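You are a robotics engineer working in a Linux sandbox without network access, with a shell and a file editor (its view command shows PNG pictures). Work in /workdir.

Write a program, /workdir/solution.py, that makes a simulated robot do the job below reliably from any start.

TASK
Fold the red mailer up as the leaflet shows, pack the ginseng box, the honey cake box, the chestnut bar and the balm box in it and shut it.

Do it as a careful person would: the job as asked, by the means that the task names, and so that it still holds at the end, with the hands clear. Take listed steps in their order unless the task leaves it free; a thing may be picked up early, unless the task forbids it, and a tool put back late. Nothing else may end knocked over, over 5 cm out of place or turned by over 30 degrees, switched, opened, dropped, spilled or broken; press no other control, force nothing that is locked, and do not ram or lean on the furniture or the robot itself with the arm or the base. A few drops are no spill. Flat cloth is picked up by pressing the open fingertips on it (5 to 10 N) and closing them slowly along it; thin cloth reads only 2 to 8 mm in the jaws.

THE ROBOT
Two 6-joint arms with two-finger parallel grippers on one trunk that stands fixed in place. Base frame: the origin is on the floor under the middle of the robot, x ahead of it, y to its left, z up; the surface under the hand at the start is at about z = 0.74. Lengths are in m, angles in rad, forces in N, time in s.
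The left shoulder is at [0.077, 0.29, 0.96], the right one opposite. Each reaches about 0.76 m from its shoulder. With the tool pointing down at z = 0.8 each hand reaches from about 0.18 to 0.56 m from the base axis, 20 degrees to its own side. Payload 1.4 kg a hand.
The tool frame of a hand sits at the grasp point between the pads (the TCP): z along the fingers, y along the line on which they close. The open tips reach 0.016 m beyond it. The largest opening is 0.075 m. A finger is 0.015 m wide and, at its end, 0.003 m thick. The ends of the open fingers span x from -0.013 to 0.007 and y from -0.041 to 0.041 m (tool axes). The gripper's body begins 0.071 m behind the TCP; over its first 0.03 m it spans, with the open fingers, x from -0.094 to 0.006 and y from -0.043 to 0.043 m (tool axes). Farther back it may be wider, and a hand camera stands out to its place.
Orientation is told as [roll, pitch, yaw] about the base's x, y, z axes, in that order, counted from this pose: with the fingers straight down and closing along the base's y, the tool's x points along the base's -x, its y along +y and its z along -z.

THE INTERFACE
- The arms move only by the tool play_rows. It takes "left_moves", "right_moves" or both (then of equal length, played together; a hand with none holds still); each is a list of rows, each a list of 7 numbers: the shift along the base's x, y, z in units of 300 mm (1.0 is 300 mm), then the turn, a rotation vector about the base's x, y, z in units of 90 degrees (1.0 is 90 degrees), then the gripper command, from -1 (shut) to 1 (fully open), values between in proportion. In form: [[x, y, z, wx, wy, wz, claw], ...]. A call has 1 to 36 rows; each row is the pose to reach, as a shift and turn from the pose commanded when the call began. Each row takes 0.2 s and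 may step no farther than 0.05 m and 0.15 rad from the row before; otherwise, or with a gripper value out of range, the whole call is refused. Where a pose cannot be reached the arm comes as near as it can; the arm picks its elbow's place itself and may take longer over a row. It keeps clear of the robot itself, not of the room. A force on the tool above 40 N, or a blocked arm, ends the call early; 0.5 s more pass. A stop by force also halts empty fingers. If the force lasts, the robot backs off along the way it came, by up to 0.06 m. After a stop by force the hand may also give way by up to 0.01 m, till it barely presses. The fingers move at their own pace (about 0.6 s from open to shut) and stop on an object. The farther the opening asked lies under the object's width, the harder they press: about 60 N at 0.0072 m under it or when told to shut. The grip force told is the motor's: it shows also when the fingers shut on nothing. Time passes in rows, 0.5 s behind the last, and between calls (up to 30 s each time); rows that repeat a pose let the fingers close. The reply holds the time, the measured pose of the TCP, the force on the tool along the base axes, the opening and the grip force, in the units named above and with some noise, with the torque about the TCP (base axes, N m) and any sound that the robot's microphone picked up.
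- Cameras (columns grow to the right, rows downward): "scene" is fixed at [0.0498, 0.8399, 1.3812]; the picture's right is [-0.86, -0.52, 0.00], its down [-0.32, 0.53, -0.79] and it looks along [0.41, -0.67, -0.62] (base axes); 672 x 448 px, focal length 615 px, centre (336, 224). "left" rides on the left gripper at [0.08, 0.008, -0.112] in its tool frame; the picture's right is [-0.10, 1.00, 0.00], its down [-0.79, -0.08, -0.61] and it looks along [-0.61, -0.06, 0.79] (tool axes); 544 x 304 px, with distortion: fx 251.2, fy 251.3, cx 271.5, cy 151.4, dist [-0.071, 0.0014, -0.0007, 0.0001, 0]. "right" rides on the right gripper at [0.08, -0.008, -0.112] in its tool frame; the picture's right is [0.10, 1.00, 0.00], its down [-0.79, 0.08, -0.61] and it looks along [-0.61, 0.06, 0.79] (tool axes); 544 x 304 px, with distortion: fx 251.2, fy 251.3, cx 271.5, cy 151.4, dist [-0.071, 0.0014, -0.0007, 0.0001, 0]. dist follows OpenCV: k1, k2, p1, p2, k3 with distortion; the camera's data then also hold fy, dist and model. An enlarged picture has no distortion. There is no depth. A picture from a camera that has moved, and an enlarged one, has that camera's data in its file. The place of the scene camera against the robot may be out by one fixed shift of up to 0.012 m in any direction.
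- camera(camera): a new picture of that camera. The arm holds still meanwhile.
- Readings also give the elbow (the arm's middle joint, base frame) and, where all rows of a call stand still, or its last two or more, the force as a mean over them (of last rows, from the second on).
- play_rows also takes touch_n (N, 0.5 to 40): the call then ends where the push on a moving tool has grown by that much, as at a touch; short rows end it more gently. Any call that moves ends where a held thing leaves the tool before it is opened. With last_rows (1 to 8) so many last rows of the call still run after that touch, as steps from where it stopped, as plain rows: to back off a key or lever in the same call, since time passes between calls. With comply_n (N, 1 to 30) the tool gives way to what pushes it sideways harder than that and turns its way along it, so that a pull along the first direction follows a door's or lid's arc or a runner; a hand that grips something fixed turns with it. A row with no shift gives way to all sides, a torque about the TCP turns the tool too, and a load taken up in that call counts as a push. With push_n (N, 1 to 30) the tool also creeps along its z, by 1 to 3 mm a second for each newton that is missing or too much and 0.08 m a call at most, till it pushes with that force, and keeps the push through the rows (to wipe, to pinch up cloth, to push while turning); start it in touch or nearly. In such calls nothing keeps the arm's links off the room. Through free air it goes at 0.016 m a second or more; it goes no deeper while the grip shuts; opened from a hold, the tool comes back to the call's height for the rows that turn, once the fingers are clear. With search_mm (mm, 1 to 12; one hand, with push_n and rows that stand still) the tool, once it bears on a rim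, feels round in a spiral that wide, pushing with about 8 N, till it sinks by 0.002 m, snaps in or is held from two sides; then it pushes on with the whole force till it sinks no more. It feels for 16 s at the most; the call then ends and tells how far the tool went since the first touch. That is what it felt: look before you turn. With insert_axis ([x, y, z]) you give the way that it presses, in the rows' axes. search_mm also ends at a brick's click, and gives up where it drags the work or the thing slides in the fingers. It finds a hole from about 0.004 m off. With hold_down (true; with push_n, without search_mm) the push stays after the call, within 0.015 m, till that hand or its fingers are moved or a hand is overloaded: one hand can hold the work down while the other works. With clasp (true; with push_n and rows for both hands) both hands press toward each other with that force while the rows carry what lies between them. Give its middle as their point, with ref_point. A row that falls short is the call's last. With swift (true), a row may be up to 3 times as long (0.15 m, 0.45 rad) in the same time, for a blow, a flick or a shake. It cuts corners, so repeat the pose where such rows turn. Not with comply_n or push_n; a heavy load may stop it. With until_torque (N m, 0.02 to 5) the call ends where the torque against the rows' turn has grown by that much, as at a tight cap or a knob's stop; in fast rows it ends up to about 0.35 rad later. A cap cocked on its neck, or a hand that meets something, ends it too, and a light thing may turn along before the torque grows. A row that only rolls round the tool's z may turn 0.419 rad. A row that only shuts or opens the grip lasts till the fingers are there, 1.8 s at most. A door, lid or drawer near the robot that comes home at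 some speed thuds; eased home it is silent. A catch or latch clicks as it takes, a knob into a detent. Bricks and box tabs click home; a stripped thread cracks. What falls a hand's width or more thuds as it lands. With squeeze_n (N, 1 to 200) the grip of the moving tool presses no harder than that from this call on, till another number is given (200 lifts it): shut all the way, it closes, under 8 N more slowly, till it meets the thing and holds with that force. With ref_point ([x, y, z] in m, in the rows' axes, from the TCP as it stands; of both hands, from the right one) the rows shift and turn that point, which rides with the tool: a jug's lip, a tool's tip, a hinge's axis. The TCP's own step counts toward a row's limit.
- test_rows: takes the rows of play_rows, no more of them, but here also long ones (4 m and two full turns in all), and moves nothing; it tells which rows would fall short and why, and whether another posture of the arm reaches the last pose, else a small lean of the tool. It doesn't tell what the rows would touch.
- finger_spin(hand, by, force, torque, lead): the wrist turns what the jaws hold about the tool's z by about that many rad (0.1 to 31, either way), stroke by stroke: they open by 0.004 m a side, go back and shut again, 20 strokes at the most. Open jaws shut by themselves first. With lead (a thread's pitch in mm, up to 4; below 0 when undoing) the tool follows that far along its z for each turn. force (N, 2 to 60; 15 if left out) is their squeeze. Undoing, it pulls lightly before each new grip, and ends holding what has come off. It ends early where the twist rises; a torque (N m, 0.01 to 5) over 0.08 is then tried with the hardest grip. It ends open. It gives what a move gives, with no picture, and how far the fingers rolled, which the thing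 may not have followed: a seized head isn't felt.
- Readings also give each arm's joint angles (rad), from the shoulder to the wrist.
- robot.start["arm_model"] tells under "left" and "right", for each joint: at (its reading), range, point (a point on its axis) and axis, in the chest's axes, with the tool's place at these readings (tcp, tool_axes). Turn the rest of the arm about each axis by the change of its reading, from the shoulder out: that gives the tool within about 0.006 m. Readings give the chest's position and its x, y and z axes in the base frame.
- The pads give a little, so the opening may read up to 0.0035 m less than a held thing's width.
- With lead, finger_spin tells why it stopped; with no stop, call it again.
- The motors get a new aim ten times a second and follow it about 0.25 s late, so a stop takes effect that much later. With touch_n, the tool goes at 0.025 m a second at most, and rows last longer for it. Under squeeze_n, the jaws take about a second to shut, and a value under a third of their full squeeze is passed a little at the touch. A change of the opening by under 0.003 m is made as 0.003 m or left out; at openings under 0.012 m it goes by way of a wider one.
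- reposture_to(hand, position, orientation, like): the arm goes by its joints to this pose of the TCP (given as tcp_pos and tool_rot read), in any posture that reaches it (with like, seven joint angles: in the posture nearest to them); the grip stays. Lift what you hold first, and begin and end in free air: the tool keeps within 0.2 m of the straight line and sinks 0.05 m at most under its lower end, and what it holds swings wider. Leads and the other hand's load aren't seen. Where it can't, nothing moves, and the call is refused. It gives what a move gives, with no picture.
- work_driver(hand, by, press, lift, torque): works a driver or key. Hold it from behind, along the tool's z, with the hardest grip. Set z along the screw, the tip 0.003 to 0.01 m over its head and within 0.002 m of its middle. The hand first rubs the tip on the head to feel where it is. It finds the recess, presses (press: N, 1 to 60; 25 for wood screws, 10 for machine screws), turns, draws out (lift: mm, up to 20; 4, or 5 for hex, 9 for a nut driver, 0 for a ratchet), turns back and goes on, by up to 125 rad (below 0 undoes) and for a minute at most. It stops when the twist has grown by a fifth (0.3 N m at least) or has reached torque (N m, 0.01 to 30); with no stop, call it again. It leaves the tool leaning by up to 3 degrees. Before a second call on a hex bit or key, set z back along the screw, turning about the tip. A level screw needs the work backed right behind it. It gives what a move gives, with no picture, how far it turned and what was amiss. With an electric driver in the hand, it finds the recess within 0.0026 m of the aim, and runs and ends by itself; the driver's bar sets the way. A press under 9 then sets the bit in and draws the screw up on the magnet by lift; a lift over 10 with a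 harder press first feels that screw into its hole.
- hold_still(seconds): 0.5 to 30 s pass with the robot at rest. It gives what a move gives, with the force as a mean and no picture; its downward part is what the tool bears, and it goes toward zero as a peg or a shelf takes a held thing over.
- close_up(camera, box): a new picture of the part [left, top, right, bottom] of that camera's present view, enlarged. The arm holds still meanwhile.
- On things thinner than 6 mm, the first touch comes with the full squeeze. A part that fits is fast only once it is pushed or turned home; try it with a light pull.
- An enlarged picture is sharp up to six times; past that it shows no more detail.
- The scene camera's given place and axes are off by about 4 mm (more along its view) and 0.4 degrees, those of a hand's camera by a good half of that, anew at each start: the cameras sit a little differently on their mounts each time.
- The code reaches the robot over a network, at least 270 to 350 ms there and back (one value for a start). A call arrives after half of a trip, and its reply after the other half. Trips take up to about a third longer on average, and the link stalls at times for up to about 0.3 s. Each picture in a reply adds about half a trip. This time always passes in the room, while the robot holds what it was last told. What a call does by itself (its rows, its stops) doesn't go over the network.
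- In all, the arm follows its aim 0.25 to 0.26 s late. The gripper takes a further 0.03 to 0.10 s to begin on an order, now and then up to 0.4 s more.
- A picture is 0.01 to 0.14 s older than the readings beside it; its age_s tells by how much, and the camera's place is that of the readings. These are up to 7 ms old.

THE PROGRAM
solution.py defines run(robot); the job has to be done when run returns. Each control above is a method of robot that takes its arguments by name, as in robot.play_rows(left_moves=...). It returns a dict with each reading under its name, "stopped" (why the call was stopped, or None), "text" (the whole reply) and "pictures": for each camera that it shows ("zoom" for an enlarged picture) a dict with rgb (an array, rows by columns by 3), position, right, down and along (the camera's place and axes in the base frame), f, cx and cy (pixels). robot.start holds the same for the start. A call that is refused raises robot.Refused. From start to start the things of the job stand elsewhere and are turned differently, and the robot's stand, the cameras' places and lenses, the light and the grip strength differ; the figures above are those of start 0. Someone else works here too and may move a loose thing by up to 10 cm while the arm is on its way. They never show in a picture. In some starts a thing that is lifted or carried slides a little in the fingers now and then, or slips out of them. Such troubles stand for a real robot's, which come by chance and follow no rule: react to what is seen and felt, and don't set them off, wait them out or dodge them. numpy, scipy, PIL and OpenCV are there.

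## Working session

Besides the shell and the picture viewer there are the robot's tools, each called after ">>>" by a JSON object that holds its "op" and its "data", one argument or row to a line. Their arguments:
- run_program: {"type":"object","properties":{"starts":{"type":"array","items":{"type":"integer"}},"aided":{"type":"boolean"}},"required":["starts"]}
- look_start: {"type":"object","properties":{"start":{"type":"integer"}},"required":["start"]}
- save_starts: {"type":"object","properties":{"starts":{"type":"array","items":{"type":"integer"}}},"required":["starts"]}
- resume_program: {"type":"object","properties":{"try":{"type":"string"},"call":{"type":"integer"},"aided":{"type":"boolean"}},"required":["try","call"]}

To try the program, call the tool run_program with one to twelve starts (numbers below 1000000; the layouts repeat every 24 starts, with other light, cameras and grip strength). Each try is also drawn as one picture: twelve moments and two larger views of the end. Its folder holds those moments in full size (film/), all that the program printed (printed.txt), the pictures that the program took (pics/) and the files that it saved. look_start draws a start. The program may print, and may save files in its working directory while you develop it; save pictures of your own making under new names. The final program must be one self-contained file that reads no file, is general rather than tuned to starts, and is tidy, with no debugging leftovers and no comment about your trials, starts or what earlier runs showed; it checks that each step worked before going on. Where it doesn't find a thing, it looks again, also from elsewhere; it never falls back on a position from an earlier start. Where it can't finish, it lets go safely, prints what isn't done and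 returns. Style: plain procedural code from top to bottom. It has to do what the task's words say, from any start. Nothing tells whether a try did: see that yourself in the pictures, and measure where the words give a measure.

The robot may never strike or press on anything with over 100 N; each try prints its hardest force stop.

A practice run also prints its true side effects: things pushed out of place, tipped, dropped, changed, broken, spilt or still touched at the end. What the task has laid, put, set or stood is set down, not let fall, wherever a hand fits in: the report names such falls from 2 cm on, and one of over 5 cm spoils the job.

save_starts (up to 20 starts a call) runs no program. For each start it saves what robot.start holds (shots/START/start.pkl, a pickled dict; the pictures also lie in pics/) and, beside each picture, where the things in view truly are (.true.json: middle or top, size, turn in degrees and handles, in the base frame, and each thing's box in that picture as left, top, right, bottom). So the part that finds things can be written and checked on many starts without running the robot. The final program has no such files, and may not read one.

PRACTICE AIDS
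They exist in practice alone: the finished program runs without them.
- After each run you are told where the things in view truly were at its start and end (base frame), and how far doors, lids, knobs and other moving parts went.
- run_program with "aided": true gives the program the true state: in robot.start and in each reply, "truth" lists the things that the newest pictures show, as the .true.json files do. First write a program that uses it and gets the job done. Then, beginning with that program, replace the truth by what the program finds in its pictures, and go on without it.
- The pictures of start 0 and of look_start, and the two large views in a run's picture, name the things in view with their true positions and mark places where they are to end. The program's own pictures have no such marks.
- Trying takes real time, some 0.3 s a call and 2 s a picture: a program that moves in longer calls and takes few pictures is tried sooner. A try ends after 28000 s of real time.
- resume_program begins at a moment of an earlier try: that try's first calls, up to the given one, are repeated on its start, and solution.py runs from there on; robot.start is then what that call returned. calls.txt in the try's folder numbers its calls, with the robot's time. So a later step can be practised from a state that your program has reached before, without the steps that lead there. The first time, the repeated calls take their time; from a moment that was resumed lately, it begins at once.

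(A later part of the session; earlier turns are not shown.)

```bash
cd /workdir && cat src/40_pack.py src/50_shut.py src/90_run.py
```

```text
# ---------------------------------------------------------------- packing

# The items lie side by side across the base: u where each is lowered, u where it is left, and the tilt that clears the side wall.
SLOTS = {'honey cake box': (-14, -14, 0), 'ginseng box': (-69, -64, 13), 'balm box': (40, 32, 0), 'chestnut bar': (75, 68, -14)}


def stand_by(hand):
    """The waypoint beside the mailer from which a hand watches it."""
    return at((SIDE[hand] * 235, -20, 170), leaning(hand, 25, 0, 90), 75)


def is_inside(name, hand):
    """Looks down into the mailer for an item."""
    travel(**{hand: [at((SIDE[hand] * 60, -20, 140), leaning(hand, 0, 0, 90), 75)]})
    shares = table_map([picture(hand)], 0.021)
    inside = (np.abs(local(GROUND)[..., :2]) < (98, 62)).all(-1)
    area = shares[name][inside].sum() * (CELL * 1000) ** 2 / np.prod(SIZES[name][:2])
    dbg_plan('inside', name, area, *[shares[other][inside].sum() * 16 / np.prod(SIZES[other][:2]) for other in SLOTS])
    return area > 0.1


def put_in(name, hand, place, highest):
    """Carries a gripped item to its slot and sets it down there, or takes it back if it comes to rest too high."""
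    lowered, final, tilt = SLOTS[name]

    def inside(u, z, v=5, tilt=tilt):
        return at((u, v, z), turn(S.axes @ (0, np.radians(tilt), 0)) @ leaning(hand, 0, 28, 0))

    def carry(*path, step=35):
        return go(hand, *path, step=step, carrying=True) and S.gap[hand] > 25

    way = over(place, 30, 28), inside(SIDE[hand] * 205, 34, -30, 0), inside(SIDE[hand] * 175, 95, -32, 0), inside(lowered, 95, -25)
    if carry(*way, inside(lowered, 85)) and carry(inside(lowered, 40), step=20):
        dbg('carried', hand)
        level = touch_down(hand, depth=2)
        dbg('floor', hand)
        if level < highest:
            go(hand, inside(lowered, level + 2), inside(final, level + 1, tilt=tilt * 0.7), step=3, rest=1)
            jaws(hand, S.gap[hand] + 5, rest=2, squeeze_n=200)
            go(hand, inside(final, level + 22, tilt=tilt * 0.7), step=8)
            go(hand, inside(final, 110, -10, tilt * 0.7))
            return
    if S.gap[hand] > 25 and carry(by((0, 0, max(0, 95 - tip(hand)[2])), hand), *way[2::-1]):
        touch_down(hand, 2.5, depth=-4)
    dbg('lost', hand)
    S.items[name] = np.array([*world(tip(hand))[:2], place[2]])
    release(hand, S.gap[hand] + 8, max(40, 110 - tip(hand)[2]))


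def pack(name):
    for attempt in range(4):
        look('lid', 'left wing', 'right wing')
        set_aside(name, free_space([(frame(), [rectangle(330, 220)])]))
        hand = hand_for(name)
        place = packing_grip(hand, S.items[name])[0]
        if take(name, place, 28, spare=22 - 10 * (attempt % 2)):
            put_in(name, hand, place, 24 + 5 * attempt)
        packed = (np.abs(tip(hand)[:2]) < (130, 90)).all() and is_inside(name, hand)
        dbg_items()
        travel(**{hand: [stand_by(hand)]})
        if packed:
            del S.items[name]
            return
    raise Failed(f'the {name} could not be packed')


def pack_all():
    travel(**{hand: [by((0, -20, 45), hand), stand_by(hand)] for hand in HANDS})
    for name in SLOTS:
        pack(name)


# ---------------------------------------------------------------- shutting

def fold_wing(hand, most=160):
    """Sweeps a wing of the upright lid round, so far that it springs back square."""
    side, hinge = SIDE[hand], lid_at(123)
    leans = {-25: (60, 13, 12), 0: (65, 15, 14), 45: (62, 18, 14), 90: (53, 23, 4), 125: (27, 55, 2), 165: (24, 58, 0)}

    def sweep(angle):
        radius = np.interp(angle, (0, 90, 160), (46, 37, 42))
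        point = (side * (97.5 + radius * cos(angle) + 7 * sin(angle)), hinge - radius * sin(angle), 123)
        lean = [np.interp(angle, list(leans), values) for values in zip(*leans.values())]
        return at(point, leaning(hand, *lean), 0)

    axes, behind = sweep(-25)[1], hinge + 34 - min(0, S.folds[hand + ' wing'])
    go(hand, *[at((side * u, v, 132), axes, 0) for u, v in ((205, 20), (185, behind), (140, behind))])
    go(hand, *[sweep(angle) for angle in (-15, 0, 15, 30, 45, 60, 75, 90, 105, 122)], step=10)
    follow(hand, [sweep(angle) for angle in (140, most - 3, most)], step=10)
    wait(8)
    dbg('held', hand)
    go(hand, *[sweep(angle) for angle in (135, 110, 95, 80, 65)], step=20)
    go(hand, at((side * 185, -10, 140), sweep(65)[1]))
    S.folds[hand + ' wing'] = 90
    look('lid', hand + ' wing')


def bend_flap(hand):
    """Pinches the tuck flap and turns it about its crease."""
    crease = lid_at(194)

    def grip(angle, gap=None, radius=24):
        axes = turn(S.axes[:, 0] * np.radians(angle)) @ leaning(hand, 55, 0, 90)
        return at((SIDE[hand] * 58, crease - radius * sin(angle), 194 + radius * cos(angle)), axes, gap)

    go(hand, at((SIDE[hand] * 170, 0, 215), grip(0)[1], 50), at((SIDE[hand] * 125, crease, 232), grip(0)[1]))
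    go(hand, grip(0), step=25)
    jaws(hand, 0, rest=2, squeeze_n=25)
    dbg('pinched', hand)
    go(hand, *[grip(angle) for angle in (13, 26, 39, 52, 65, 78)], swing=0.08, rest=1)
    dbg('bent', hand)
    wait(8)
    go(hand, grip(60), grip(45), swing=0.1)
    jaws(hand, 40, rest=1, squeeze_n=200)
    dbg('let go', hand)
    go(hand, grip(45, radius=90))
    S.folds['flap'] = 45
    look('lid', 'flap')


def on_panel(name, u, v, lid, flap, off=0):
    """A point on (or off) the outside of the lid or the flap, and the way into the card there."""
    axes, shift = panel_poses({'back': S.folds['back'], 'lid': lid + 90 - S.folds['back'], 'flap': flap})[name]
    return axes @ (u, v, -off) + shift + (0, -1.5, 0), axes[:, 2]


def shut_lid():
    """Brings the lid down with open jaws astride its front crease, which keep the flap bent till it is behind the front wall."""
    u, prop, corner = 28, leaning('right', 54, -11, 0), np.array([0, 0, 2.5])
    stop = np.array([u + 10, 74, 42])

    def lean(back, out=24):
        return turn(S.axes[:, 0] * np.radians(back)) @ leaning('left', out, 0, 90)

    def astride(lid, flap, spare=0, off=0):
        axes = lean(*[np.interp(lid + flap, (45, 120, 140, 180), values) for values in ((22, 6, 6, 27), (36, 25, 24, 24))])
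        point, (crease, inward) = on_panel('flap', u, 295, lid, flap, off)[0], on_panel('lid', u, 259, lid, flap)
        gap = min(75, (crease - point) @ inward / (axes[:, 1] @ S.axes @ inward) + spare)
        return at(point + corner + (0, max(0, tip('right')[1] - stop[1]), 0), axes, gap, -1)

    def steer(*stages):
        for stage in stages:
            for _ in range(3):
                position, axes, gap = astride(*stage)
                tilted = turn(rotvec(S.aim['left'][1] @ S.rot['left'].T)) @ axes
                beyond = S.axes @ np.clip(lag('left') * (0, 1, 1), -40, 40) / 1000
                go('left', (position + TIP * (axes[:, 2] - tilted[:, 2]) + beyond, tilted, gap), step=8)
                dbg(f'{stage}', *HANDS)
                if np.linalg.norm((local(astride(*stage)[0]) - local(S.pos['left']))[1:]) < 4:
                    break

    lid, flap = S.folds['lid'] + S.folds['back'] - 90, S.folds['flap']
    travel(left=[astride(lid, flap, 99, 60), astride(lid, flap, 99, 14)],
           right=[at((190, 30, 90), prop, 0), at((150, 90, 60), prop), at(stop + (0, 14, 0), prop)])
    move(left=[astride(lid, flap, 99)], right=[at(stop, prop)], step=8)
    stages = (10, 54, 99), (21, 66, 99), (31, 78, 20), (38, 90, 8), (43, 102, 2), (48, 112), (55, 116), (62, 116), (67, 114), (71, 111)
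    steer(*[stage for stage in stages if stage[0] + stage[1] > lid + flap])
    S.origin = world((0, max(0, tip('right')[1] - stop[1]), 0))
    spot = 129.5 + np.linalg.norm((tip('left', 1) - on_panel('lid', u, 129.5, 0, 0)[0])[1:])

    def on_lid(lid, newtons=3):
        point, inward = on_panel('lid', u, spot, lid, 90)
        return strained('left', at(point + corner, lean(8), 75, 1), inward * newtons)

    move(left=[on_lid(72)], right=[(S.pos['right'] + S.axes @ (0, 0.003, 0), S.rot['right'], None)], step=6, rest=1)
    dbg('eased', *HANDS)
    go('left', *[on_lid(lid, 4) for lid in (77, 82, 86, 90)], step=4, rest=1)
    dbg('down', 'left')
    if tip('left', 1)[2] < 82:
        for newtons in (8, 14):
            push('left', (0, 0, -newtons), rounds=3)
        wait(15)
        dbg('pressed', 'left')
    lift_off('left', height=130)
    go('right', by((0, 14, 0), 'right'), at((150, 90, 60), prop), at((190, 30, 120), prop))
    travel(left=[by((-100, -20, 0), 'left'), stand_by('left')], right=[stand_by('right')])
    S.folds.update(lid=90, flap=90)
    look('lid', 'flap')


def fold_wings_and_flap():
    for hand in reversed(HANDS):
        travel(**{hand: [at((SIDE[hand] * 205, 20, 132), leaning(hand, 60, 13, 12), 0)]})
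        hold_front(OTHER[hand], S.places['lid'])
        look('lid', hand + ' wing')
        for most in (160, 166):
            fold_wing(hand, most)
            if S.folds[hand + ' wing'] > 79:
                break
        else:
            raise Failed(f'the {hand} wing of the lid does not stay bent')
        if hand == 'left':
            bend_flap(hand)
        let_go_front(OTHER[hand])


def shut():
    travel(right=[at((210, -20, 150), leaning('right', 30, 0, 0), 0)])
    look('lid', 'flap')
    for _ in range(3):
        shut_lid()
        if S.folds['lid'] > 80:
            return
    raise Failed('the lid does not stay shut')


# ---------------------------------------------------------------- the job

def get_ready():
    survey()
    choose_places()
    make_room()
    lay_straight()


def withdraw():
    """Opens the hands and takes them up and out to the sides."""
    S.pressing = {}
    move(**{hand: [(S.pos[hand], S.rot[hand], max(S.gap[hand], 20) + 8 if S.gap[hand] < 65 else 75)] for hand in HANDS}, rest=2, squeeze_n=200)
    move(**{hand: [(S.pos[hand] * (1, 1, 0) + max(S.pos[hand][2], 0.92) * UP, None, None)] for hand in HANDS}, step=20)
    move(**{hand: [(np.array([0.3, -0.36 * SIDE[hand], 0.98]), DOWN, 75)] for hand in HANDS})


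def start(robot):
    S.robot = robot
    note(robot.start)
    for hand in HANDS:
        S.sent[hand], S.aim[hand] = S.read[hand], (S.pos[hand], S.rot[hand], S.gap[hand])


STEPS = (('laying the blank straight', get_ready), ('raising the front and back walls', raise_walls), ('folding the ears in', fold_ears),
         ('folding and locking the side walls', fold_sides), ('packing the items', pack_all),
         ('folding the wings and the tuck flap', fold_wings_and_flap), ('shutting the lid', shut))


def run(robot):
    start(robot)
    for number, (_, step) in enumerate(STEPS):
        try:
            step()
        except (Failed, robot.Refused) as trouble:
            print(f'Stopped: {trouble}. Not done:', ', '.join(name for name, _ in STEPS[number:]))
            break
    else:
        print('The mailer is folded, packed and shut.')
    withdraw()
```

```bash
cd /workdir && cat src/28_ready.py; cat dev/harness.py
```

```text
# ---------------------------------------------------------------- getting to know the place

HIGH_LOOKS = (0.34, 0.16, 0), (0.41, 0.36, 0), (0.33, 0.52, 80), (0.24, 0.40, 0)
LOW_LOOKS = ((130, -40, 170, 0, 0, 0), (130, -15, 80, 0, 25, 0), (130, -68, 80, 21, 0, 90),
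             (130, 20, 80, 40, 30, 92), (200, -40, 80, 48, 10, 0), (160, -60, 80, 22, 8, -70))


def high_pictures(looks, hands=HANDS):
    views = []
    for x, y, roll in looks:
        travel(**{hand: [(np.array([x, -SIDE[hand] * y, 0.96]), yawed(SIDE[hand] * roll) @ DOWN, 75)] for hand in hands})
        views += [picture(camera) for camera in hands + (('scene',) if y > 0.38 else ())]
    return views


def low_pictures(looks):
    """Pictures of the flat blank from postures like those in which the hands will work."""
    place, views = frame(), []
    set_frame(0.38, np.clip(place[1], -0.1, 0.03), -90)
    for u, v, z, *lean in looks:
        travel(**{hand: [at((SIDE[hand] * u, v, z), leaning(hand, *lean), 75)] for hand in HANDS})
        views += [picture(hand) for hand in HANDS]
    set_frame(*place)
    return views


def survey():
    """Finds the blank, learns the errors of the arms and cameras from it, and finds the table and the items."""
    views = high_pictures(HIGH_LOOKS)
    if find_blank(views) < 0.4:
        views += high_pictures([(x - 0.05, y + 0.04, roll + 30) for x, y, roll in HIGH_LOOKS])
        if find_blank(views) < 0.3:
            raise Failed('the flat red mailer was not found')
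    views += low_pictures(LOW_LOOKS)
    calibrate(views)
    find_table(views)
    shares = table_map(views)
    for name in SIZES:
        score, S.items[name] = spot_item(name, shares)
        if score < 0.2:
            search_for(name)


# ---------------------------------------------------------------- handling the items

def hand_for(name):
    return 'left' if S.items[name][1] > S.origin[1] else 'right'


def apart(one, other, period=360):
    """The difference between two angles, the short way round."""
    return (one - other + period / 2) % period - period / 2


def distance(one, other):
    """How far apart two places are."""
    return np.hypot(one[0] - other[0], one[1] - other[1])


def search_for(name):
    """Looks over the whole table for an item."""
    views = high_pictures(HIGH_LOOKS[1:] + ((0.42, 0.3, -50),))
    score, place = spot_item(name, table_map(views))
    if score < 0.2:
        raise Failed(f'the {name} was not found')
    S.items[name] = place


def sight(name):
    """Finds an item's exact place from close by, from one side after another."""
    eyes = []
    for attempt in range(7):
        if attempt == 3:
            search_for(name)
        hand, (x, y, yaw), stances = hand_for(name), S.items[name], []
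        for twist in range(0, 360, 30):
            for lean in (-12, 0, 14, 28):
                for tilt in (-15, 0, 15):
                    axes = over((x, y, yaw + twist), 0, lean, tilt)[1]
                    position = (x, y, TABLE + 0.018) - axes @ (-0.035, 0, 0.135)
                    eye = position + axes @ (0.08, 0, -0.112)
                    merit = (min(slack(hand, position, axes), 18) * 5 + min([0.13] + [np.linalg.norm(eye - seen) for seen in eyes]) * 500
                             - abs(apart(twist, 0, 180)) / 3 - abs(apart(yaw + twist, 180 + 20 * SIDE[hand])) / 10 - abs(lean) / 2 - abs(tilt))
                    stances.append((merit, position, axes, eye))
        _, position, axes, eye = max(stances, key=lambda stance: stance[0])
        go(hand, (position, axes, 75), rest=1)
        view = picture(hand)
        score, rough = spot_item(name, table_map([view]))
        moved = score > 0.2 and distance(rough, S.items[name]) > 0.035
        step, place = fit_item(name, view, rough if score > 0.45 else S.items[name])
        dbg_item(name, score, step, place)
        agreed = score > 0.55 and distance(place, rough) < 0.01 and abs(apart(place[2], rough[2], 180)) < 12
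        if score > 0.12 and step > (0.13 if agreed else 0.24) and distance(place, S.items[name]) < 0.035:
            S.items[name] = place
            return
        S.items[name], eyes = (rough, []) if moved else (S.items[name], eyes + [eye])
    raise Failed(f'the {name} was not seen clearly')


def footprint(name, place):
    """Points all over the underside of an item at a place."""
    length, width, _ = np.divide(SIZES[name], 2000)
    points = np.stack(np.meshgrid(np.linspace(-length, length, 7), np.linspace(-width, width, 3), [TABLE]), -1).reshape(-1, 3)
    return points @ yawed(place[2]).T + (*place[:2], 0)


def packing_grip(hand, place):
    """From which of its ends an item is best taken for packing, and the slack of that grip."""
    grips = [place + (0, 0, flip) for flip in (0, 180)]
    slacks = [min(slack(hand, *over(grip, z, 28)) for z in (0, 70)) for grip in grips]
    best = np.argmax([min(free, 15) - abs(apart(grip[2], 180)) / 90 for grip, free in zip(grips, slacks)])
    return grips[best], slacks[best]


def take(name, place, lean, tilt=0, spare=22):
    """Grips an item by its long sides, low down; False, with the hand lifted and open again, if that failed."""
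    hand, width = hand_for(name), SIZES[name][1]
    twisted = abs(apart(place[2], S.items[name][2], 180)) > 5
    gap = min(75, width + spare + 12 * twisted)
    arrived = go(hand, over(place, 70, lean, tilt, gap), over(place, 34, lean, tilt), rest=1)
    if arrived and touch_down(hand, depth=-8) < 12 + gap / 2 * abs(sin(tilt)):
        go(hand, by((0, 0, 2 if tilt else 4), hand))
        jaws(hand, 0, squeeze_n=15, rest=3)
        dbg('gripped', hand)
        if -6 < S.gap[hand] - width < 4 + 16 * twisted:
            return True
    release(hand, gap)
    return False


def release(hand, gap, height=70):
    go(hand, (S.pos[hand], S.rot[hand], gap), rest=2, squeeze_n=200)
    go(hand, by((0, 0, 25), hand), step=12)
    go(hand, by((0, 0, height - 25), hand))


def parking_plan(name, free):
    """Chooses a grip, and a place with room around it from which the item is easily packed."""
    hand, start = hand_for(name), S.items[name]
    free = free.copy()
    for other in S.items.keys() - {name}:
        for point in footprint(other, S.items[other]):
            free = np.minimum(free, np.linalg.norm(GROUND - point, axis=-1) * 1000 - 22).astype(np.float32)
    grips = [(start + (0, 0, flip + twist), lean, tilt, abs(twist) / 2 + abs(tilt) / 2 + abs(lean - 14) / 14)
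             for flip in (0, 180) for twist in (0, -25, 25, -40, 40) for lean in (-14, 0, 14, 28, 38, 46) for tilt in (0, -12, 12)]
    grips.sort(key=lambda grip: grip[3] - 2 * min(10, *(slack(hand, *over(grip[0], z, *grip[1:3])) for z in (0, 70))))
    cells, goals = GROUND[::3, ::3][(free > 12)[::3, ::3] & (SIDE[hand] * (GROUND[::3, ::3, 1] - S.origin[1]) < 0)], []
    for turned in range(-75, 76, 15):
        spaces = sample(free, as_cells(footprint(name, (0, 0, start[2] + turned)) + cells[:, None])).min(1)
        costs = np.linalg.norm(cells[:, :2] - start[:2], axis=1) * 100 + abs(turned) / 15 - spaces.clip(None, 14) * 3
        goals += [(cost, (*cell[:2], turned)) for cost, cell in zip(costs, cells)]
    for place, lean, tilt, _ in grips[:4]:
        for _, (x, y, turned) in sorted(goals)[:600]:
            goal = np.array([x, y, place[2] + turned])
            if (packing_grip(hand, np.array([x, y, start[2] + turned]))[1] > 16
                    and min(slack(hand, *over(stop, 15, lean, tilt)) for stop in (goal, (goal + place) / 2)) > 6):
                return place, goal, lean, tilt
    raise Failed(f'there is no room for the {name}')


def set_aside(name, free):
    """Moves an item till it lies where there is room (free, in mm for each cell of the table) and the hand can take it."""
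    for attempt in range(5):
        sight(name)
        hand, start = hand_for(name), S.items[name]
        if sample(free, as_cells(footprint(name, start))).min() > 2 and packing_grip(hand, start)[1] > 5:
            return
        place, goal, lean, tilt = parking_plan(name, free)
        dbg_plan(name, place, goal, lean, tilt)
        if take(name, place, lean, tilt, spare=22 - 10 * (attempt % 2)):
            level = tip(hand)[2]
            if go(hand, *[over(stop, level + up, lean, tilt) for stop, up in ((place, 24), (goal, 24), (goal, 6))], step=30, carrying=True):
                touch_down(hand, 2.5, depth=level - 12)
            S.items[name] = np.array([*(S.pos[hand] + TIP * S.rot[hand][:, 2])[:2], start[2] + goal[2] - place[2]])
            release(hand, S.gap[hand] + 20 if S.gap[hand] > 20 else 75)
    raise Failed(f'the {name} could not be moved aside')


# ---------------------------------------------------------------- making room and laying the blank straight

CENTRE = np.array([0, 0.055, 0])      # the middle of the flat blank's area


def clear_place(place, margin, nearest=0, folds=None):
    """The place closest to a given one, and no nearer to the robot than a limit, where the mailer keeps off the furniture."""
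    rim = np.vstack([RIMS[name][::3] @ axes.T + shift for name, (axes, shift) in panel_poses(folds or {}).items()])
    rim = rim @ yawed(place[2]).T / 1000 + (*place[:2], TABLE)
    shifts = np.array([(x, y, 0) for x in np.arange(0, -0.12, -0.005) for y in np.arange(0, -0.2, -0.005) if x == 0 or place[0] + x >= nearest])
    return place + shifts[(np.minimum(room(rim + shifts[:, None]).min(1), margin) * 10 - np.linalg.norm(shifts, axis=1)).argmax()]


def way_to(goal):
    """The places through which the flat blank is slid."""
    ends = [np.array([*(yawed(yaw) @ CENTRE + (x, y, 0))[:2], yaw]) for x, y, yaw in (frame(), goal)]
    ends[0][2] = goal[2] + apart(ends[0][2], goal[2])
    count = int(max(distance(*ends) / 0.03, abs(ends[1][2] - ends[0][2]) / 8)) + 2
    return [clear_place(stop - yawed(stop[2]) @ CENTRE, 0.015) for stop in np.linspace(*ends, count)[1:]]


def choose_places():
    """Where the mailer is to be for each part of the job, so that it stays on the table and within the arms' range."""
    near = S.table[0]
    prising, walls = max(0.42, near + 0.155) if near < 0.3 else max(0.4, near + 0.088), max(0.378, near + 0.07)
    S.places = {'prising': clear_place(np.array([prising, -0.02, -102]), 0.022, prising - 0.022 * (near < 0.24)),
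                'walls': clear_place(np.array([walls, -0.02, -100]), 0.012, walls, {'back': 25}), 'ears': (max(0.366, near + 0.05), -0.01, -86),
                'sides': (max(0.376, near + 0.085), -0.01, -88), 'lid': (max(0.372, near + 0.085), 0.01, -94)}


def free_space(areas):
    """For each cell of the table, its distance (mm) from the table's edges and from polygons around the mailer's places."""
    free = on_table(GROUND, 0.008) & (room(GROUND) > 0.035)
    for place, polygons in areas:
        free &= ~covered(GROUND, 0, place, polygons)
    return cv2.distanceTransform(free.astype(np.uint8), cv2.DIST_L2, 5) * CELL * 1000


def make_room():
    """Moves aside the items that lie in the way of the blank or of the hands that fold it."""
    flat = [*outlines({}).values(), rectangle(120, 340)]
    areas = [(place, flat) for place in (frame(), *way_to(S.places['prising']), S.places['walls'])]
    areas += [(S.places['walls'], [rectangle(255, 235) + (127, 117)])]
    areas += [(S.places[part], [rectangle(580, 100) - (0, 40), rectangle(500, 270)]) for part in ('ears', 'sides')]
    free = free_space(areas)
    for name in sorted(SIZES, key=lambda name: -abs(S.items[name][1])):
        if sample(free, as_cells(footprint(name, S.items[name]))).min() < 22:
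            set_aside(name, free)


def slide_blank(way):
    """Slides the flat blank through some places, under the fingertips of both hands."""
    spots = np.array([(u, v, 0) for u in range(-220, 221, 20) for v in range(-100, 281, 20)])
    spots = spots[covered(world(spots[:, None] + np.c_[rectangle(36, 36), np.zeros(4)])).all(1)]
    tracks = np.array([spots @ yawed(yaw).T / 1000 + (x, y, 0) for x, y, yaw in (frame(), *way)])

    def above(hand, point, z):
        return over((*point[:2], 180 + 25 * SIDE[hand]), z, 10, 0, 0)

    checks = (0, 90), (0, 0), (len(way) // 2, 0), (-1, 0), (-1, 50)
    slacks = [np.min([[slack(hand, *above(hand, point, z)) for point in tracks[i]] for i, z in checks], 0) for hand in HANDS]
    spacing = (tracks[:, :, None, 1] - tracks[:, None, :, 1]).min(0) * 1000
    inland = (tracks[..., 0].min(0) - S.table[0]) * 1000
    merit = np.minimum(np.minimum(slacks[0], inland)[:, None], np.minimum(np.minimum(slacks[1], inland), spacing - 195)).clip(None, 25)
    chosen = dict(zip(HANDS, np.unravel_index((merit - np.abs(spacing - 240) / 100).argmax(), merit.shape)))
    dbg_plan('slide', spots[chosen['left']], spots[chosen['right']], merit.max(), len(way))
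    travel(**{hand: [above(hand, tracks[0, i], z) for z in (90, 16)] for hand, i in chosen.items()})
    level = {hand: touch_down(hand) - 2 for hand in HANDS}
    press = dict(step=8, push_n=7, insert_axis=[0, 0, -1])
    move(**{hand: [above(hand, point, level[hand]) for point in tracks[[0, 0, *range(len(tracks))], i]] for hand, i in chosen.items()}, **press)
    dbg('dragged', *HANDS)
    move(**{hand: [by(lag(hand) * (1, 1, 0), hand)] for hand in HANDS}, **press)
    dbg('more', *HANDS)
    lift_off(*HANDS, height=60)
    for hand in HANDS:
        aim_here(hand)
    set_frame(*way[-1])


def lay_straight():
    """Brings the flat blank to the place where its folding begins."""
    goal = S.places['prising']
    for _ in range(7):
        match(high_pictures(HIGH_LOOKS[:1]) + [picture('scene')], ())
        dbg_look('blank')
        if distance(frame(), goal) < 0.016 and abs(apart(frame()[2], goal[2])) < 4 and frame()[0] > goal[0] - 0.008:
            calibrate(low_pictures(LOW_LOOKS[1:4]), (0.004, 0.004, 1))
            return
        slide_blank([place for place in way_to(goal) if abs(apart(place[2], frame()[2])) < 50])
    raise Failed('the blank could not be laid straight')

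# ---------------- dev harness
import pickle,builtins,time
np.set_printoptions(precision=1,suppress=True,linewidth=200)
_LOG=open('log.txt','w')
def print(*a): builtins.print(*a,file=_LOG);_LOG.flush()
S.truth={};S.n=0
_note=note
def note(r):
    for t in r.get('truth',[]): S.truth[t['name']]=t
    if r.get('stopped') and 'changed by as much' not in r['stopped']: print('   !!',r['stopped'][:140])
    for l in r.get('text','').split('\n'):
        if 'out of reach' in l or any(w in l.lower() for w in('sound','heard','click','microph')): print('   !!',l.replace('out of reach, approached as far as the arm can: ','OOR ')[:140])
    return _note(r)
S.T=np.zeros(3);S.Tc=np.zeros(2)
def to_cal(x,y,yaw): return np.r_[S.Tc+yawed(S.T[2])[:2,:2]@((x,y)-S.Tc)+S.T[:2],yaw+S.T[2]]
def true_place(): m=S.truth['red mailer'];return to_cal(*m['centre'][:2],m['yaw'])
def true_frame(): set_frame(*true_place())
def tie():
    m=S.truth['red mailer'];S.Tc=np.array(m['centre'][:2]);S.T=frame()-(*S.Tc,m['yaw']);print('tie',S.T*(1e3,1e3,1),*[np.degrees(S.errors[h][:6]) for h in HANDS])
def now(n): return 0 if mocked() else S.truth['red mailer '+n]['now']
def ang():
    t={x['name']:x for x in S.reply.get('truth',[])};m=S.truth['red mailer']
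    return ' '.join(f"{''.join(w[0] for w in n.split()[2:])}={x['now']:.0f}" for n,x in sorted(t.items()) if 'now' in x and abs(x['now'])>0.9)+f" |M{np.round(local(np.r_[true_place()[:2],m['centre'][2]]),0)} {true_place()[2]-frame()[2]:.0f}"+(f" tilt{m['tilt']}" if m['tilt'] else '')
def dbg(tag,*hs):
    if tag in('gripped','carried','floor') and not mocked():
        n=min(SIZES,key=lambda n:np.linalg.norm(np.r_[item_place(n)[:2],S.truth[n]['centre'][2]]-world(tip(hs[0]))));tag+=f" {n[:4]}{np.round((np.r_[item_place(n)[:2],S.truth[n]['centre'][2]]-world(tip(hs[0])))@yawed(item_place(n)[2])*1e3)}t{S.truth[n]['tilt']}"
    print(f"{tag} #{0 if mocked() else S.robot.n}",' '.join(f"{h[0]}{np.round(tip(h))} lag{np.round(lag(h))} F{np.round(S.axes.T@S.force[h],1)}"+(f" o{S.gap[h]:.1f}" if S.gap[h]>1 else '')+(f" g{S.reply[h+'_finger_force']:.0f} T{S.reply[h+'_torque'][0]:.2f}" if S.gap[h]>1 and S.reply.get(h+'_finger_force',0)>3 else '') for h in hs).replace('. ',' ').replace('.]',']').replace('  ',' '),ang())
def proj(c,P):
    d=np.asarray(P,float)-c['position'];z=d@c['along'];return c['cx']+c['f']*(d@c['right'])/z,c['cy']+c['f']*(d@c['down'])/z
def keep(tag,r,key):
    for t in r.get('truth',[]): S.truth[t['name']]=t
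    S.reply=dict(S.reply,truth=r.get('truth',[]))
    S.n+=1;pic=r['pictures'][key]
    if replaying(): return pic
    pickle.dump(dict(tag=tag,pic=pic,p=dict(S.pos),R=dict(S.rot),o=dict(S.gap),truth=dict(S.truth)),open(f'k{S.n:03d}_{tag}.pkl','wb'))
    return pic
def snap(tag,point=None,w=0.55,cam='scene'):
    if mocked(): return
    if point is None or cam!='scene' or not hasattr(S,'scene'):
        pic=keep(tag,S.robot.camera(camera=cam),cam)
        if cam=='scene': S.scene=pic
        return
    P=world(point);u,v=proj(S.scene,P);s=w*S.scene['f']/np.linalg.norm(P-S.scene['position'])
    keep(tag,S.robot.close_up(camera='scene',box=[int(x) for x in(max(0,u-s/2),max(0,v-s/3),min(672,u+s/2),min(448,v+s/3))]),'zoom')
def picture(camera):
    r=S.robot.camera(camera=camera);pic=r['pictures'][camera]
    for t in r.get('truth',[]): S.truth[t['name']]=t
    S.n+=1;v=as_view(camera,pic)
    if camera=='scene': S.scene=pic
    if not replaying(): pickle.dump(dict(tag='%d'%S.robot.n,view={k:x for k,x in v.items() if k not in('red','clear','small')},pos=dict(S.pos),rot=dict(S.rot),pic=pic,errors=S.errors,frame=frame(),folds=dict(S.folds),truth=dict(S.truth),place=true_place(),gap=dict(S.gap)),open(f'v{S.robot.n:03d}_{camera}.pkl','wb'))
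    return v
LONG={'outer':'outer wall','top':'wall top','inner':'inner wall','front':'front wall','back':'back wall','wing':'lid wing','flap':'tuck flap'}
def tname(n): return 'red mailer '+' '.join(n.split()[:-1]+[LONG.get(n.split()[-1],n.split()[-1])])
_look=look
def look(*loose):
    if mocked(): S.folds={**{n:0 for n in loose},**S.folds};return
    q=_look(*loose);dbg_look('look %.2f'%q,*loose);return q
def dbg_look(tag,*loose):
    if mocked(): return
    e=(frame()-true_place())*(1e3,1e3,1);e[2]=apart(e[2],0)
    print(f'{tag} #{S.robot.n} t{S.reply.get("t",0):.0f} err',e,' '.join(f"{n}={S.folds[n]:.0f}/{S.truth.get(tname(n),{}).get('now',-99):.0f}" for n in loose),'LOOK OFF' if np.hypot(*e[:2])>6 or abs(e[2])>2.5 else '')
def item_place(name): t=S.truth[name];return to_cal(*t['centre'][:2],t['yaw'])
def dbg_item(name,score,step,place):
    if mocked(): return
    t=item_place(name);print(f'sight #{S.robot.n} {name[:4]} {score:.2f} {step:.2f} at',place*(1e3,1e3,1),'err',np.r_[(place-t)[:2]@yawed(t[2])[:2,:2]*1e3,apart(place[2],t[2],180)],f"z{S.truth[name]['centre'][2]*1e3-740:.0f} tilt{S.truth[name]['tilt']}")
def dbg_plan(*a): print('plan',*[np.round(x*(1e3,1e3,1)) if isinstance(x,np.ndarray) and x.dtype==float else round(x,2) if isinstance(x,float) else x for x in a])
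def dbg_items():
    if mocked(): return
    print('   items',' '.join(f"{n[:4]}{np.round(local(np.r_[item_place(n)[:2],S.truth[n]['centre'][2]]))} y{(item_place(n)[2]-frame()[2])%180-90:.0f} t{S.truth[n]['tilt']}" for n in SLOTS))
def mocked(): return type(S.robot).__name__=='Mock'
import glob,os,json
class Proxy:
    """records replies; on a resumed try serves the recorded ones first"""
    def __init__(s,robot,n=0):
        s.r=robot;s.Refused=robot.Refused;s.old=[];s.start=robot.start;s.f=open('rec.pkl','wb');s.i=open('rec.idx','w');s.n=n
        if robot.start.get('t',0)>0.05 and not n:
            key=s.key(robot.start);best=None
            for d in sorted(glob.glob('/workdir/runs/*/rec.idx'),reverse=True)[:150]:
                for n,l in enumerate(open(d)):
                    k=json.loads(l)
                    if n and abs(k[0]-key[0])<0.6 and len(k)==len(key):
                        e=np.abs(np.subtract(k,key)[1:]).max()+.001*abs(k[0]-key[0])
                        if best is None or e<best[0]-1e-9: best=e,d,n
            assert best[0]<.002,best
            f=open(best[1][:-3]+'pkl','rb');recs=[pickle.load(f) for _ in range(best[2]+1)]
            builtins.print('resumed',best,file=_LOG);s.start=recs[0][1];s.old=recs[1:]
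        s.put('start',s.start)
    def key(s,r): return [r.get('t',0)]+[float(x) for h in HANDS for x in r.get(h+'_tcp_pos',[])]
    def put(s,name,r):
        pickle.dump((name,r),s.f);s.f.flush();s.i.write(json.dumps(s.key(r))+'\n');s.i.flush()
    def __getattr__(s,name):
        def call(**k):
            if s.old:
                n,r=s.old.pop(0)
                if n!=name: builtins.print('REPLAY MISMATCH',s.n,n,name,file=_LOG)
            else: r=getattr(s.r,name)(**k)
            s.n+=1;s.put(name,r);return r
        return call
_start=start
def start(robot): _start(robot if type(robot).__name__=='Mock' else Proxy(robot))
def replaying(): return not mocked() and len(S.robot.old)>0
_print=print
def print(*a):
    if not (S.robot is not None and replaying()): _print(*a)

_survey=survey
def survey():
    _survey()
    if mocked(): return
    tie();print('layout',which(),'table',np.array(S.table)*1e3,'easel',np.array(S.easel)*1e3,*[n[:4]+str(np.round((S.items[n]-item_place(n))[:2]*1e3)) for n in SIZES if n in S.truth])
_calibrate=calibrate
def calibrate(views,*a):
    f=_calibrate(views,*a)
    if a: dbg_look('recal');tie()
    return f
def stepper(name,f):
    def g():
        f();dbg('== '+f.__name__+' t%.0f'%S.reply.get('t',0))
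        if not mocked() and not replaying(): pickle.dump({k:v for k,v in vars(S).items() if k[0]!='_' and k not in('robot','reply')},open(f'state_{S.robot.n}.pkl','wb'))
    return name,g
STEPS=[stepper(*s) for s in STEPS]
def load_state(robot,run,n):
    for k,v in pickle.load(open(f'/workdir/runs/{run}/state_{n}.pkl','rb')).items(): setattr(S,k,v)
    if type(robot).__name__=='Mock':
        S.robot=robot
        for h in HANDS: robot.p[h],robot.R[h]=S.sent[h]
        note(robot.rep())
    else: S.robot=Proxy(robot,n);note(robot.start)
```

```bash
cd /workdir && cat runs/056_start0/log.txt | cut -c1-200 | head -70; echo ======; cat runs/056_start3/log.txt | cut -c1-200 | head -50
```

```text
tie [ 2.8 -1.4  0.6] [-0.   0.5  0.1  0.8  2.4 -2.4] [-0.2  0.   0.3 -0.4  2.  -0.5]
layout 0 table [ 180.  744. -494.  650.] easel [512. 178.] gins[14.  4.] hone[-3.  8.] ches[-0. -2.] balm[ 2. -1.]
sight #34 ches 0.81 0.36 at [ 311.3 -319.     7.8] err [-0.8  1.  -0.8] z8 tilt0
plan chestnut bar [ 311. -319.  188.] [ 344. -370.  188.] 14 0
gripped ches[ 2. -1.  5.]t0 #38 r[-221 -165  4] lag[0 0 0] F[-0.4 -0.2 0 ] o33.5 g18 T-0.02  |M[0. 0. 1.] 0
sight #45 ches 0.87 0.41 at [ 343.7 -369.     8.4] err [ 0.1  1.5 -0.2] z8 tilt0
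sight #47 gins 0.27 0.54 at [357.  315.7 160.2] err [-1.3  1.6 -0.4] z9 tilt0
sight #49 balm 0.86 0.59 at [ 473.7 -316.    74.4] err [ 0.9  0.9 -0.2] z9 tilt0
plan balm box [ 474. -316.   74.] [ 488. -382.   74.] 14 0
gripped balm[-1. -2.  3.]t0 #54 r[ -70 -229  6] lag[1 0 0] F[ 0.2 -1 -0.6] o35.6 g16 T-0.01  |M[0. 0. 1.] 0
sight #62 balm 0.85 0.41 at [ 489.  -384.7  253.2] err [-0.9  0.7 -0.4] z9 tilt0
blank #66 t132 err [-0.1 -0.5 -0. ]  
plan slide [-60 180   0] [ -20 -100    0] 25.0 6
dragged #70 l[ 10 147  1] lag[16 -9 -0] F[-5.7 1.4 6.9] r[-127 -93  2] lag[-25 11 -1] F[ 3.1 -3.1 9.1]  |M[-29. -34.   2.] -22
more #71 l[ 22 140  1] lag[ 20 -12 -0] F[-3.9 2.1 6.7] r[-148 -81  2] lag[-29  9 -1] F[ 5.5 -2  7.1]  |M[-36. -35.   2.] -27
blank #77 t157 err [-0.3  0.1 -0.5]  
plan slide [-100  220    0] [-40 -80   0] 25.0 6
dragged #81 l[ 39 239  2] lag[19 2 -1] F[-4.1 -0.3 6.5] r[-104 -25  2] lag[-9 12 -1] F[ 1.4 -2.5 7.2]  |M[-15.   5.   2.] -28
more #82 l[ 54 241  2] lag[22 1 -1] F[-4.9 0.1 4.9] r[-112 -10  2] lag[-10  9 -1] F[ 1.7 -2.2 5.9]  |M[-18.   9.   2.] -31
blank #87 t186 err [ 1.2 -0.3 -1. ]  
plan slide [-160   40    0] [  60 -100    0] 25.0 6
dragged #92 l[-131 145  2] lag[13 11 -1] F[-3 -2.5 4.8] r[-37 -90  2] lag[-19 -7 -1] F[4.1 0.8 9.1]  |M[-20.  18.   1.] -26
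more #93 l[-121 155  2] lag[17 12 -1] F[-4.1 -2.2 5.3] r[-56 -91  2] lag[-18 -13 -1] F[3.5 1.7 8.4]  |M[-25.  16.   2.] -31
blank #98 t213 err [ 1.   0.3 -0.7]  
plan slide [-200  -20    0] [100  80   0] 25.0 5
dragged #102 l[-204  86  2] lag[ 6 17 -1] F[-0.8 -3  5.7] r[106 45  3] lag[ -0 -26 -1] F[0.4 4.4 8.2]  |M[-12.  11.   2.] -18
more #103 l[-199 104  2] lag[ 6 16 -1] F[-1.5 -3.6 6.4] r[106 19  3] lag[ 1 -27 -1] F[0.1 4.7 6.6]  |M[-14.  10.   2.] -23
blank #108 t235 err [2.1 0.8 0.2]  
plan slide [-220  -40    0] [20  0  0] 25.0 2
dragged #113 l[-227 -26  2] lag[-1 21 -1] F[ 1 -4 5] r[16 -1 2] lag[-1 -9 -1] F[0.9 2.5 6.7]  |M[-0. -2.  1.] -0
more #114 l[-230  -6  2] lag[ 0 22 -1] F[-0 -4.2 5.9] r[14 -4 2] lag[ -0 -16 -1] F[0 3.4 6.8]  |M[-0. -1.  1.] -1
blank #119 t261 err [ 1.5  0.6 -0.5]  
plan slide [-220  -40    0] [ 20 -20   0] 25.0 2
dragged #124 l[-226 -31  3] lag[-2 20 -1] F[ 0.4 -3.4 5.1] r[ 18 -24  2] lag[-6 -5 -2] F[1.7 1.3 7.2]  |M[-0. -1.  1.] -1
more #125 l[-230 -12  2] lag[ 0 21 -1] F[ 0.7 -4.1 6.6] r[ 14 -26  2] lag[-7 -9 -1] F[1.5 2 2.4]  |M[-1. -1.  1.] -2
blank #130 t286 err [ 1.4  0.4 -0.6]  
plan slide [-220  -40    0] [ 20 -20   0] 25.0 1
dragged #134 l[-224 -35  2] lag[-1 15 -1] F[ 0.8 -3.4 6.3] r[ 18 -22  2] lag[-3 -7 -1] F[0.2 2 8.3]  |M[ 1. -1.  1.] 1
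more #135 l[-225 -29  2] lag[-1 23 -1] F[-0.4 -3.3 6.7] r[ 17 -24  2] lag[ -4 -13 -1] F[2.1 3.1 6.1]  |M[-0. -1.  1.] -0
Stopped: the blank could not be laid straight. Not done: laying the blank straight, raising the front and back walls, folding the ears in, folding and locking the side walls, packing the items, foldin
======
tie [-0.7 -5.9  0.4] [-0.3  0.3  0.3  2.1  1.8  0.6] [ 0.1 -0.1 -0.  -6.1  0.3  2.6]
layout 3 table [ 224.  788. -550.  594.] easel [600. 162.] gins[-16.   5.] hone[3. 6.] ches[-3. -2.] balm[-3. -1.]
sight #34 balm 0.83 0.65 at [ 568.  -277.7   15. ] err [ 0.7  4.9 -1.4] z9 tilt0
plan balm box [ 568. -278.  195.] [ 596. -334.  195.] 14 0
gripped balm[-0. -4.  3.]t0 #38 r[167 285  6] lag[0 0 1] F[-0.1 1.1 0.5] o35.7 g10 T-0.02  |M[0. 0. 1.] 0
   !! right hand OOR row 3 (row 3: the arm can't take that pose from this posture; short by 0.007 m and 0.0 rad)
   !! right hand OOR row 1 (row 1: the arm can't take that pose from this posture; short by 0.012 m and 0.017 rad)
   !! right hand OOR row 1 (row 1: the arm can't take that pose from this posture; short by 0.026 m and 0.017 rad)
   !! right hand OOR row 3 (row 3: the arm can't take that pose from this posture; short by 0.009 m and 0.0 rad)
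   !! right hand OOR row 1 (row 1: the arm can't take that pose from this posture; short by 0.012 m and 0.0 rad)
   !! right hand OOR row 1 (row 1: the arm can't take that pose from this posture; short by 0.013 m and 0.017 rad)
   !! right hand OOR row 1 (row 1: the arm can't take that pose from this posture; short by 0.03 m and 0.017 rad)
sight #48 balm 0.82 0.63 at [ 590.7 -313.3  195.6] err [-0.6  6.1  0.2] z9 tilt0
plan balm box [ 591. -313.  196.] [ 596. -334.  196.] 28 0
gripped balm[ 4. -4.  1.]t0 #52 r[186 326  8] lag[ 1 -1 1] F[-1  0.5 -0.1] o35.5 g13 T0.01  |M[0. 0. 1.] 0
sight #59 balm 0.82 0.57 at [ 597.3 -336.3   15.6] err [-1.9  6.6 -0.8] z9 tilt0
blank #63 t109 err [ 0.  -0.5 -0.1]  
plan slide [-200  -40    0] [20 80  0] 25.0 3
dragged #67 l[-176 -52  2] lag[ 14 -18 -1] F[-2.9 3.1 8.9] r[ 10 109 -2] lag[1 2 5] F[-4.2 0.3 6.3]  |M[10.  9.  1.] 6
more #68 l[-164 -63  2] lag[ 17 -25 -1] F[-2.4 3.7 7.3] r[ 3 114  5] lag[ 9 -1 -2] F[-0.9 -0.2 7.9]  |M[14.  9.  1.] 7
blank #74 t129 err [-0.2 -2.3  0.1]  
plan slide [-200  -40    0] [20 80  0] 25.0 2
dragged #78 l[-194 -42  2] lag[ 8 -15 -1] F[-2  2.7 7.9] r[13 94 -8] lag[-5 6 10] F[-2.1 1.9 -0.9]  |M[-0.  0.  2.] 1
more #79 l[-187 -52  2] lag[ 9 -21 -1] F[-1.3 3.7 5.7] r[ 9 101 -16] lag[-6 6 19] F[-1.1 1.2 -1 ]  |M[ 4. -3.  2.] 3
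   !! right hand OOR row 4 (row 4: the arm can't take that pose from this posture; short by 0.01 m and 0.0 rad)
   !! stopped in row 7 (right hand): the arm was blocked; the commanded pose is now the measured one
Stopped: the way of a hand was blocked. Not done: laying the blank straight, raising the front and back walls, folding the ears in, folding and locking the side walls, packing the items, folding the w
```

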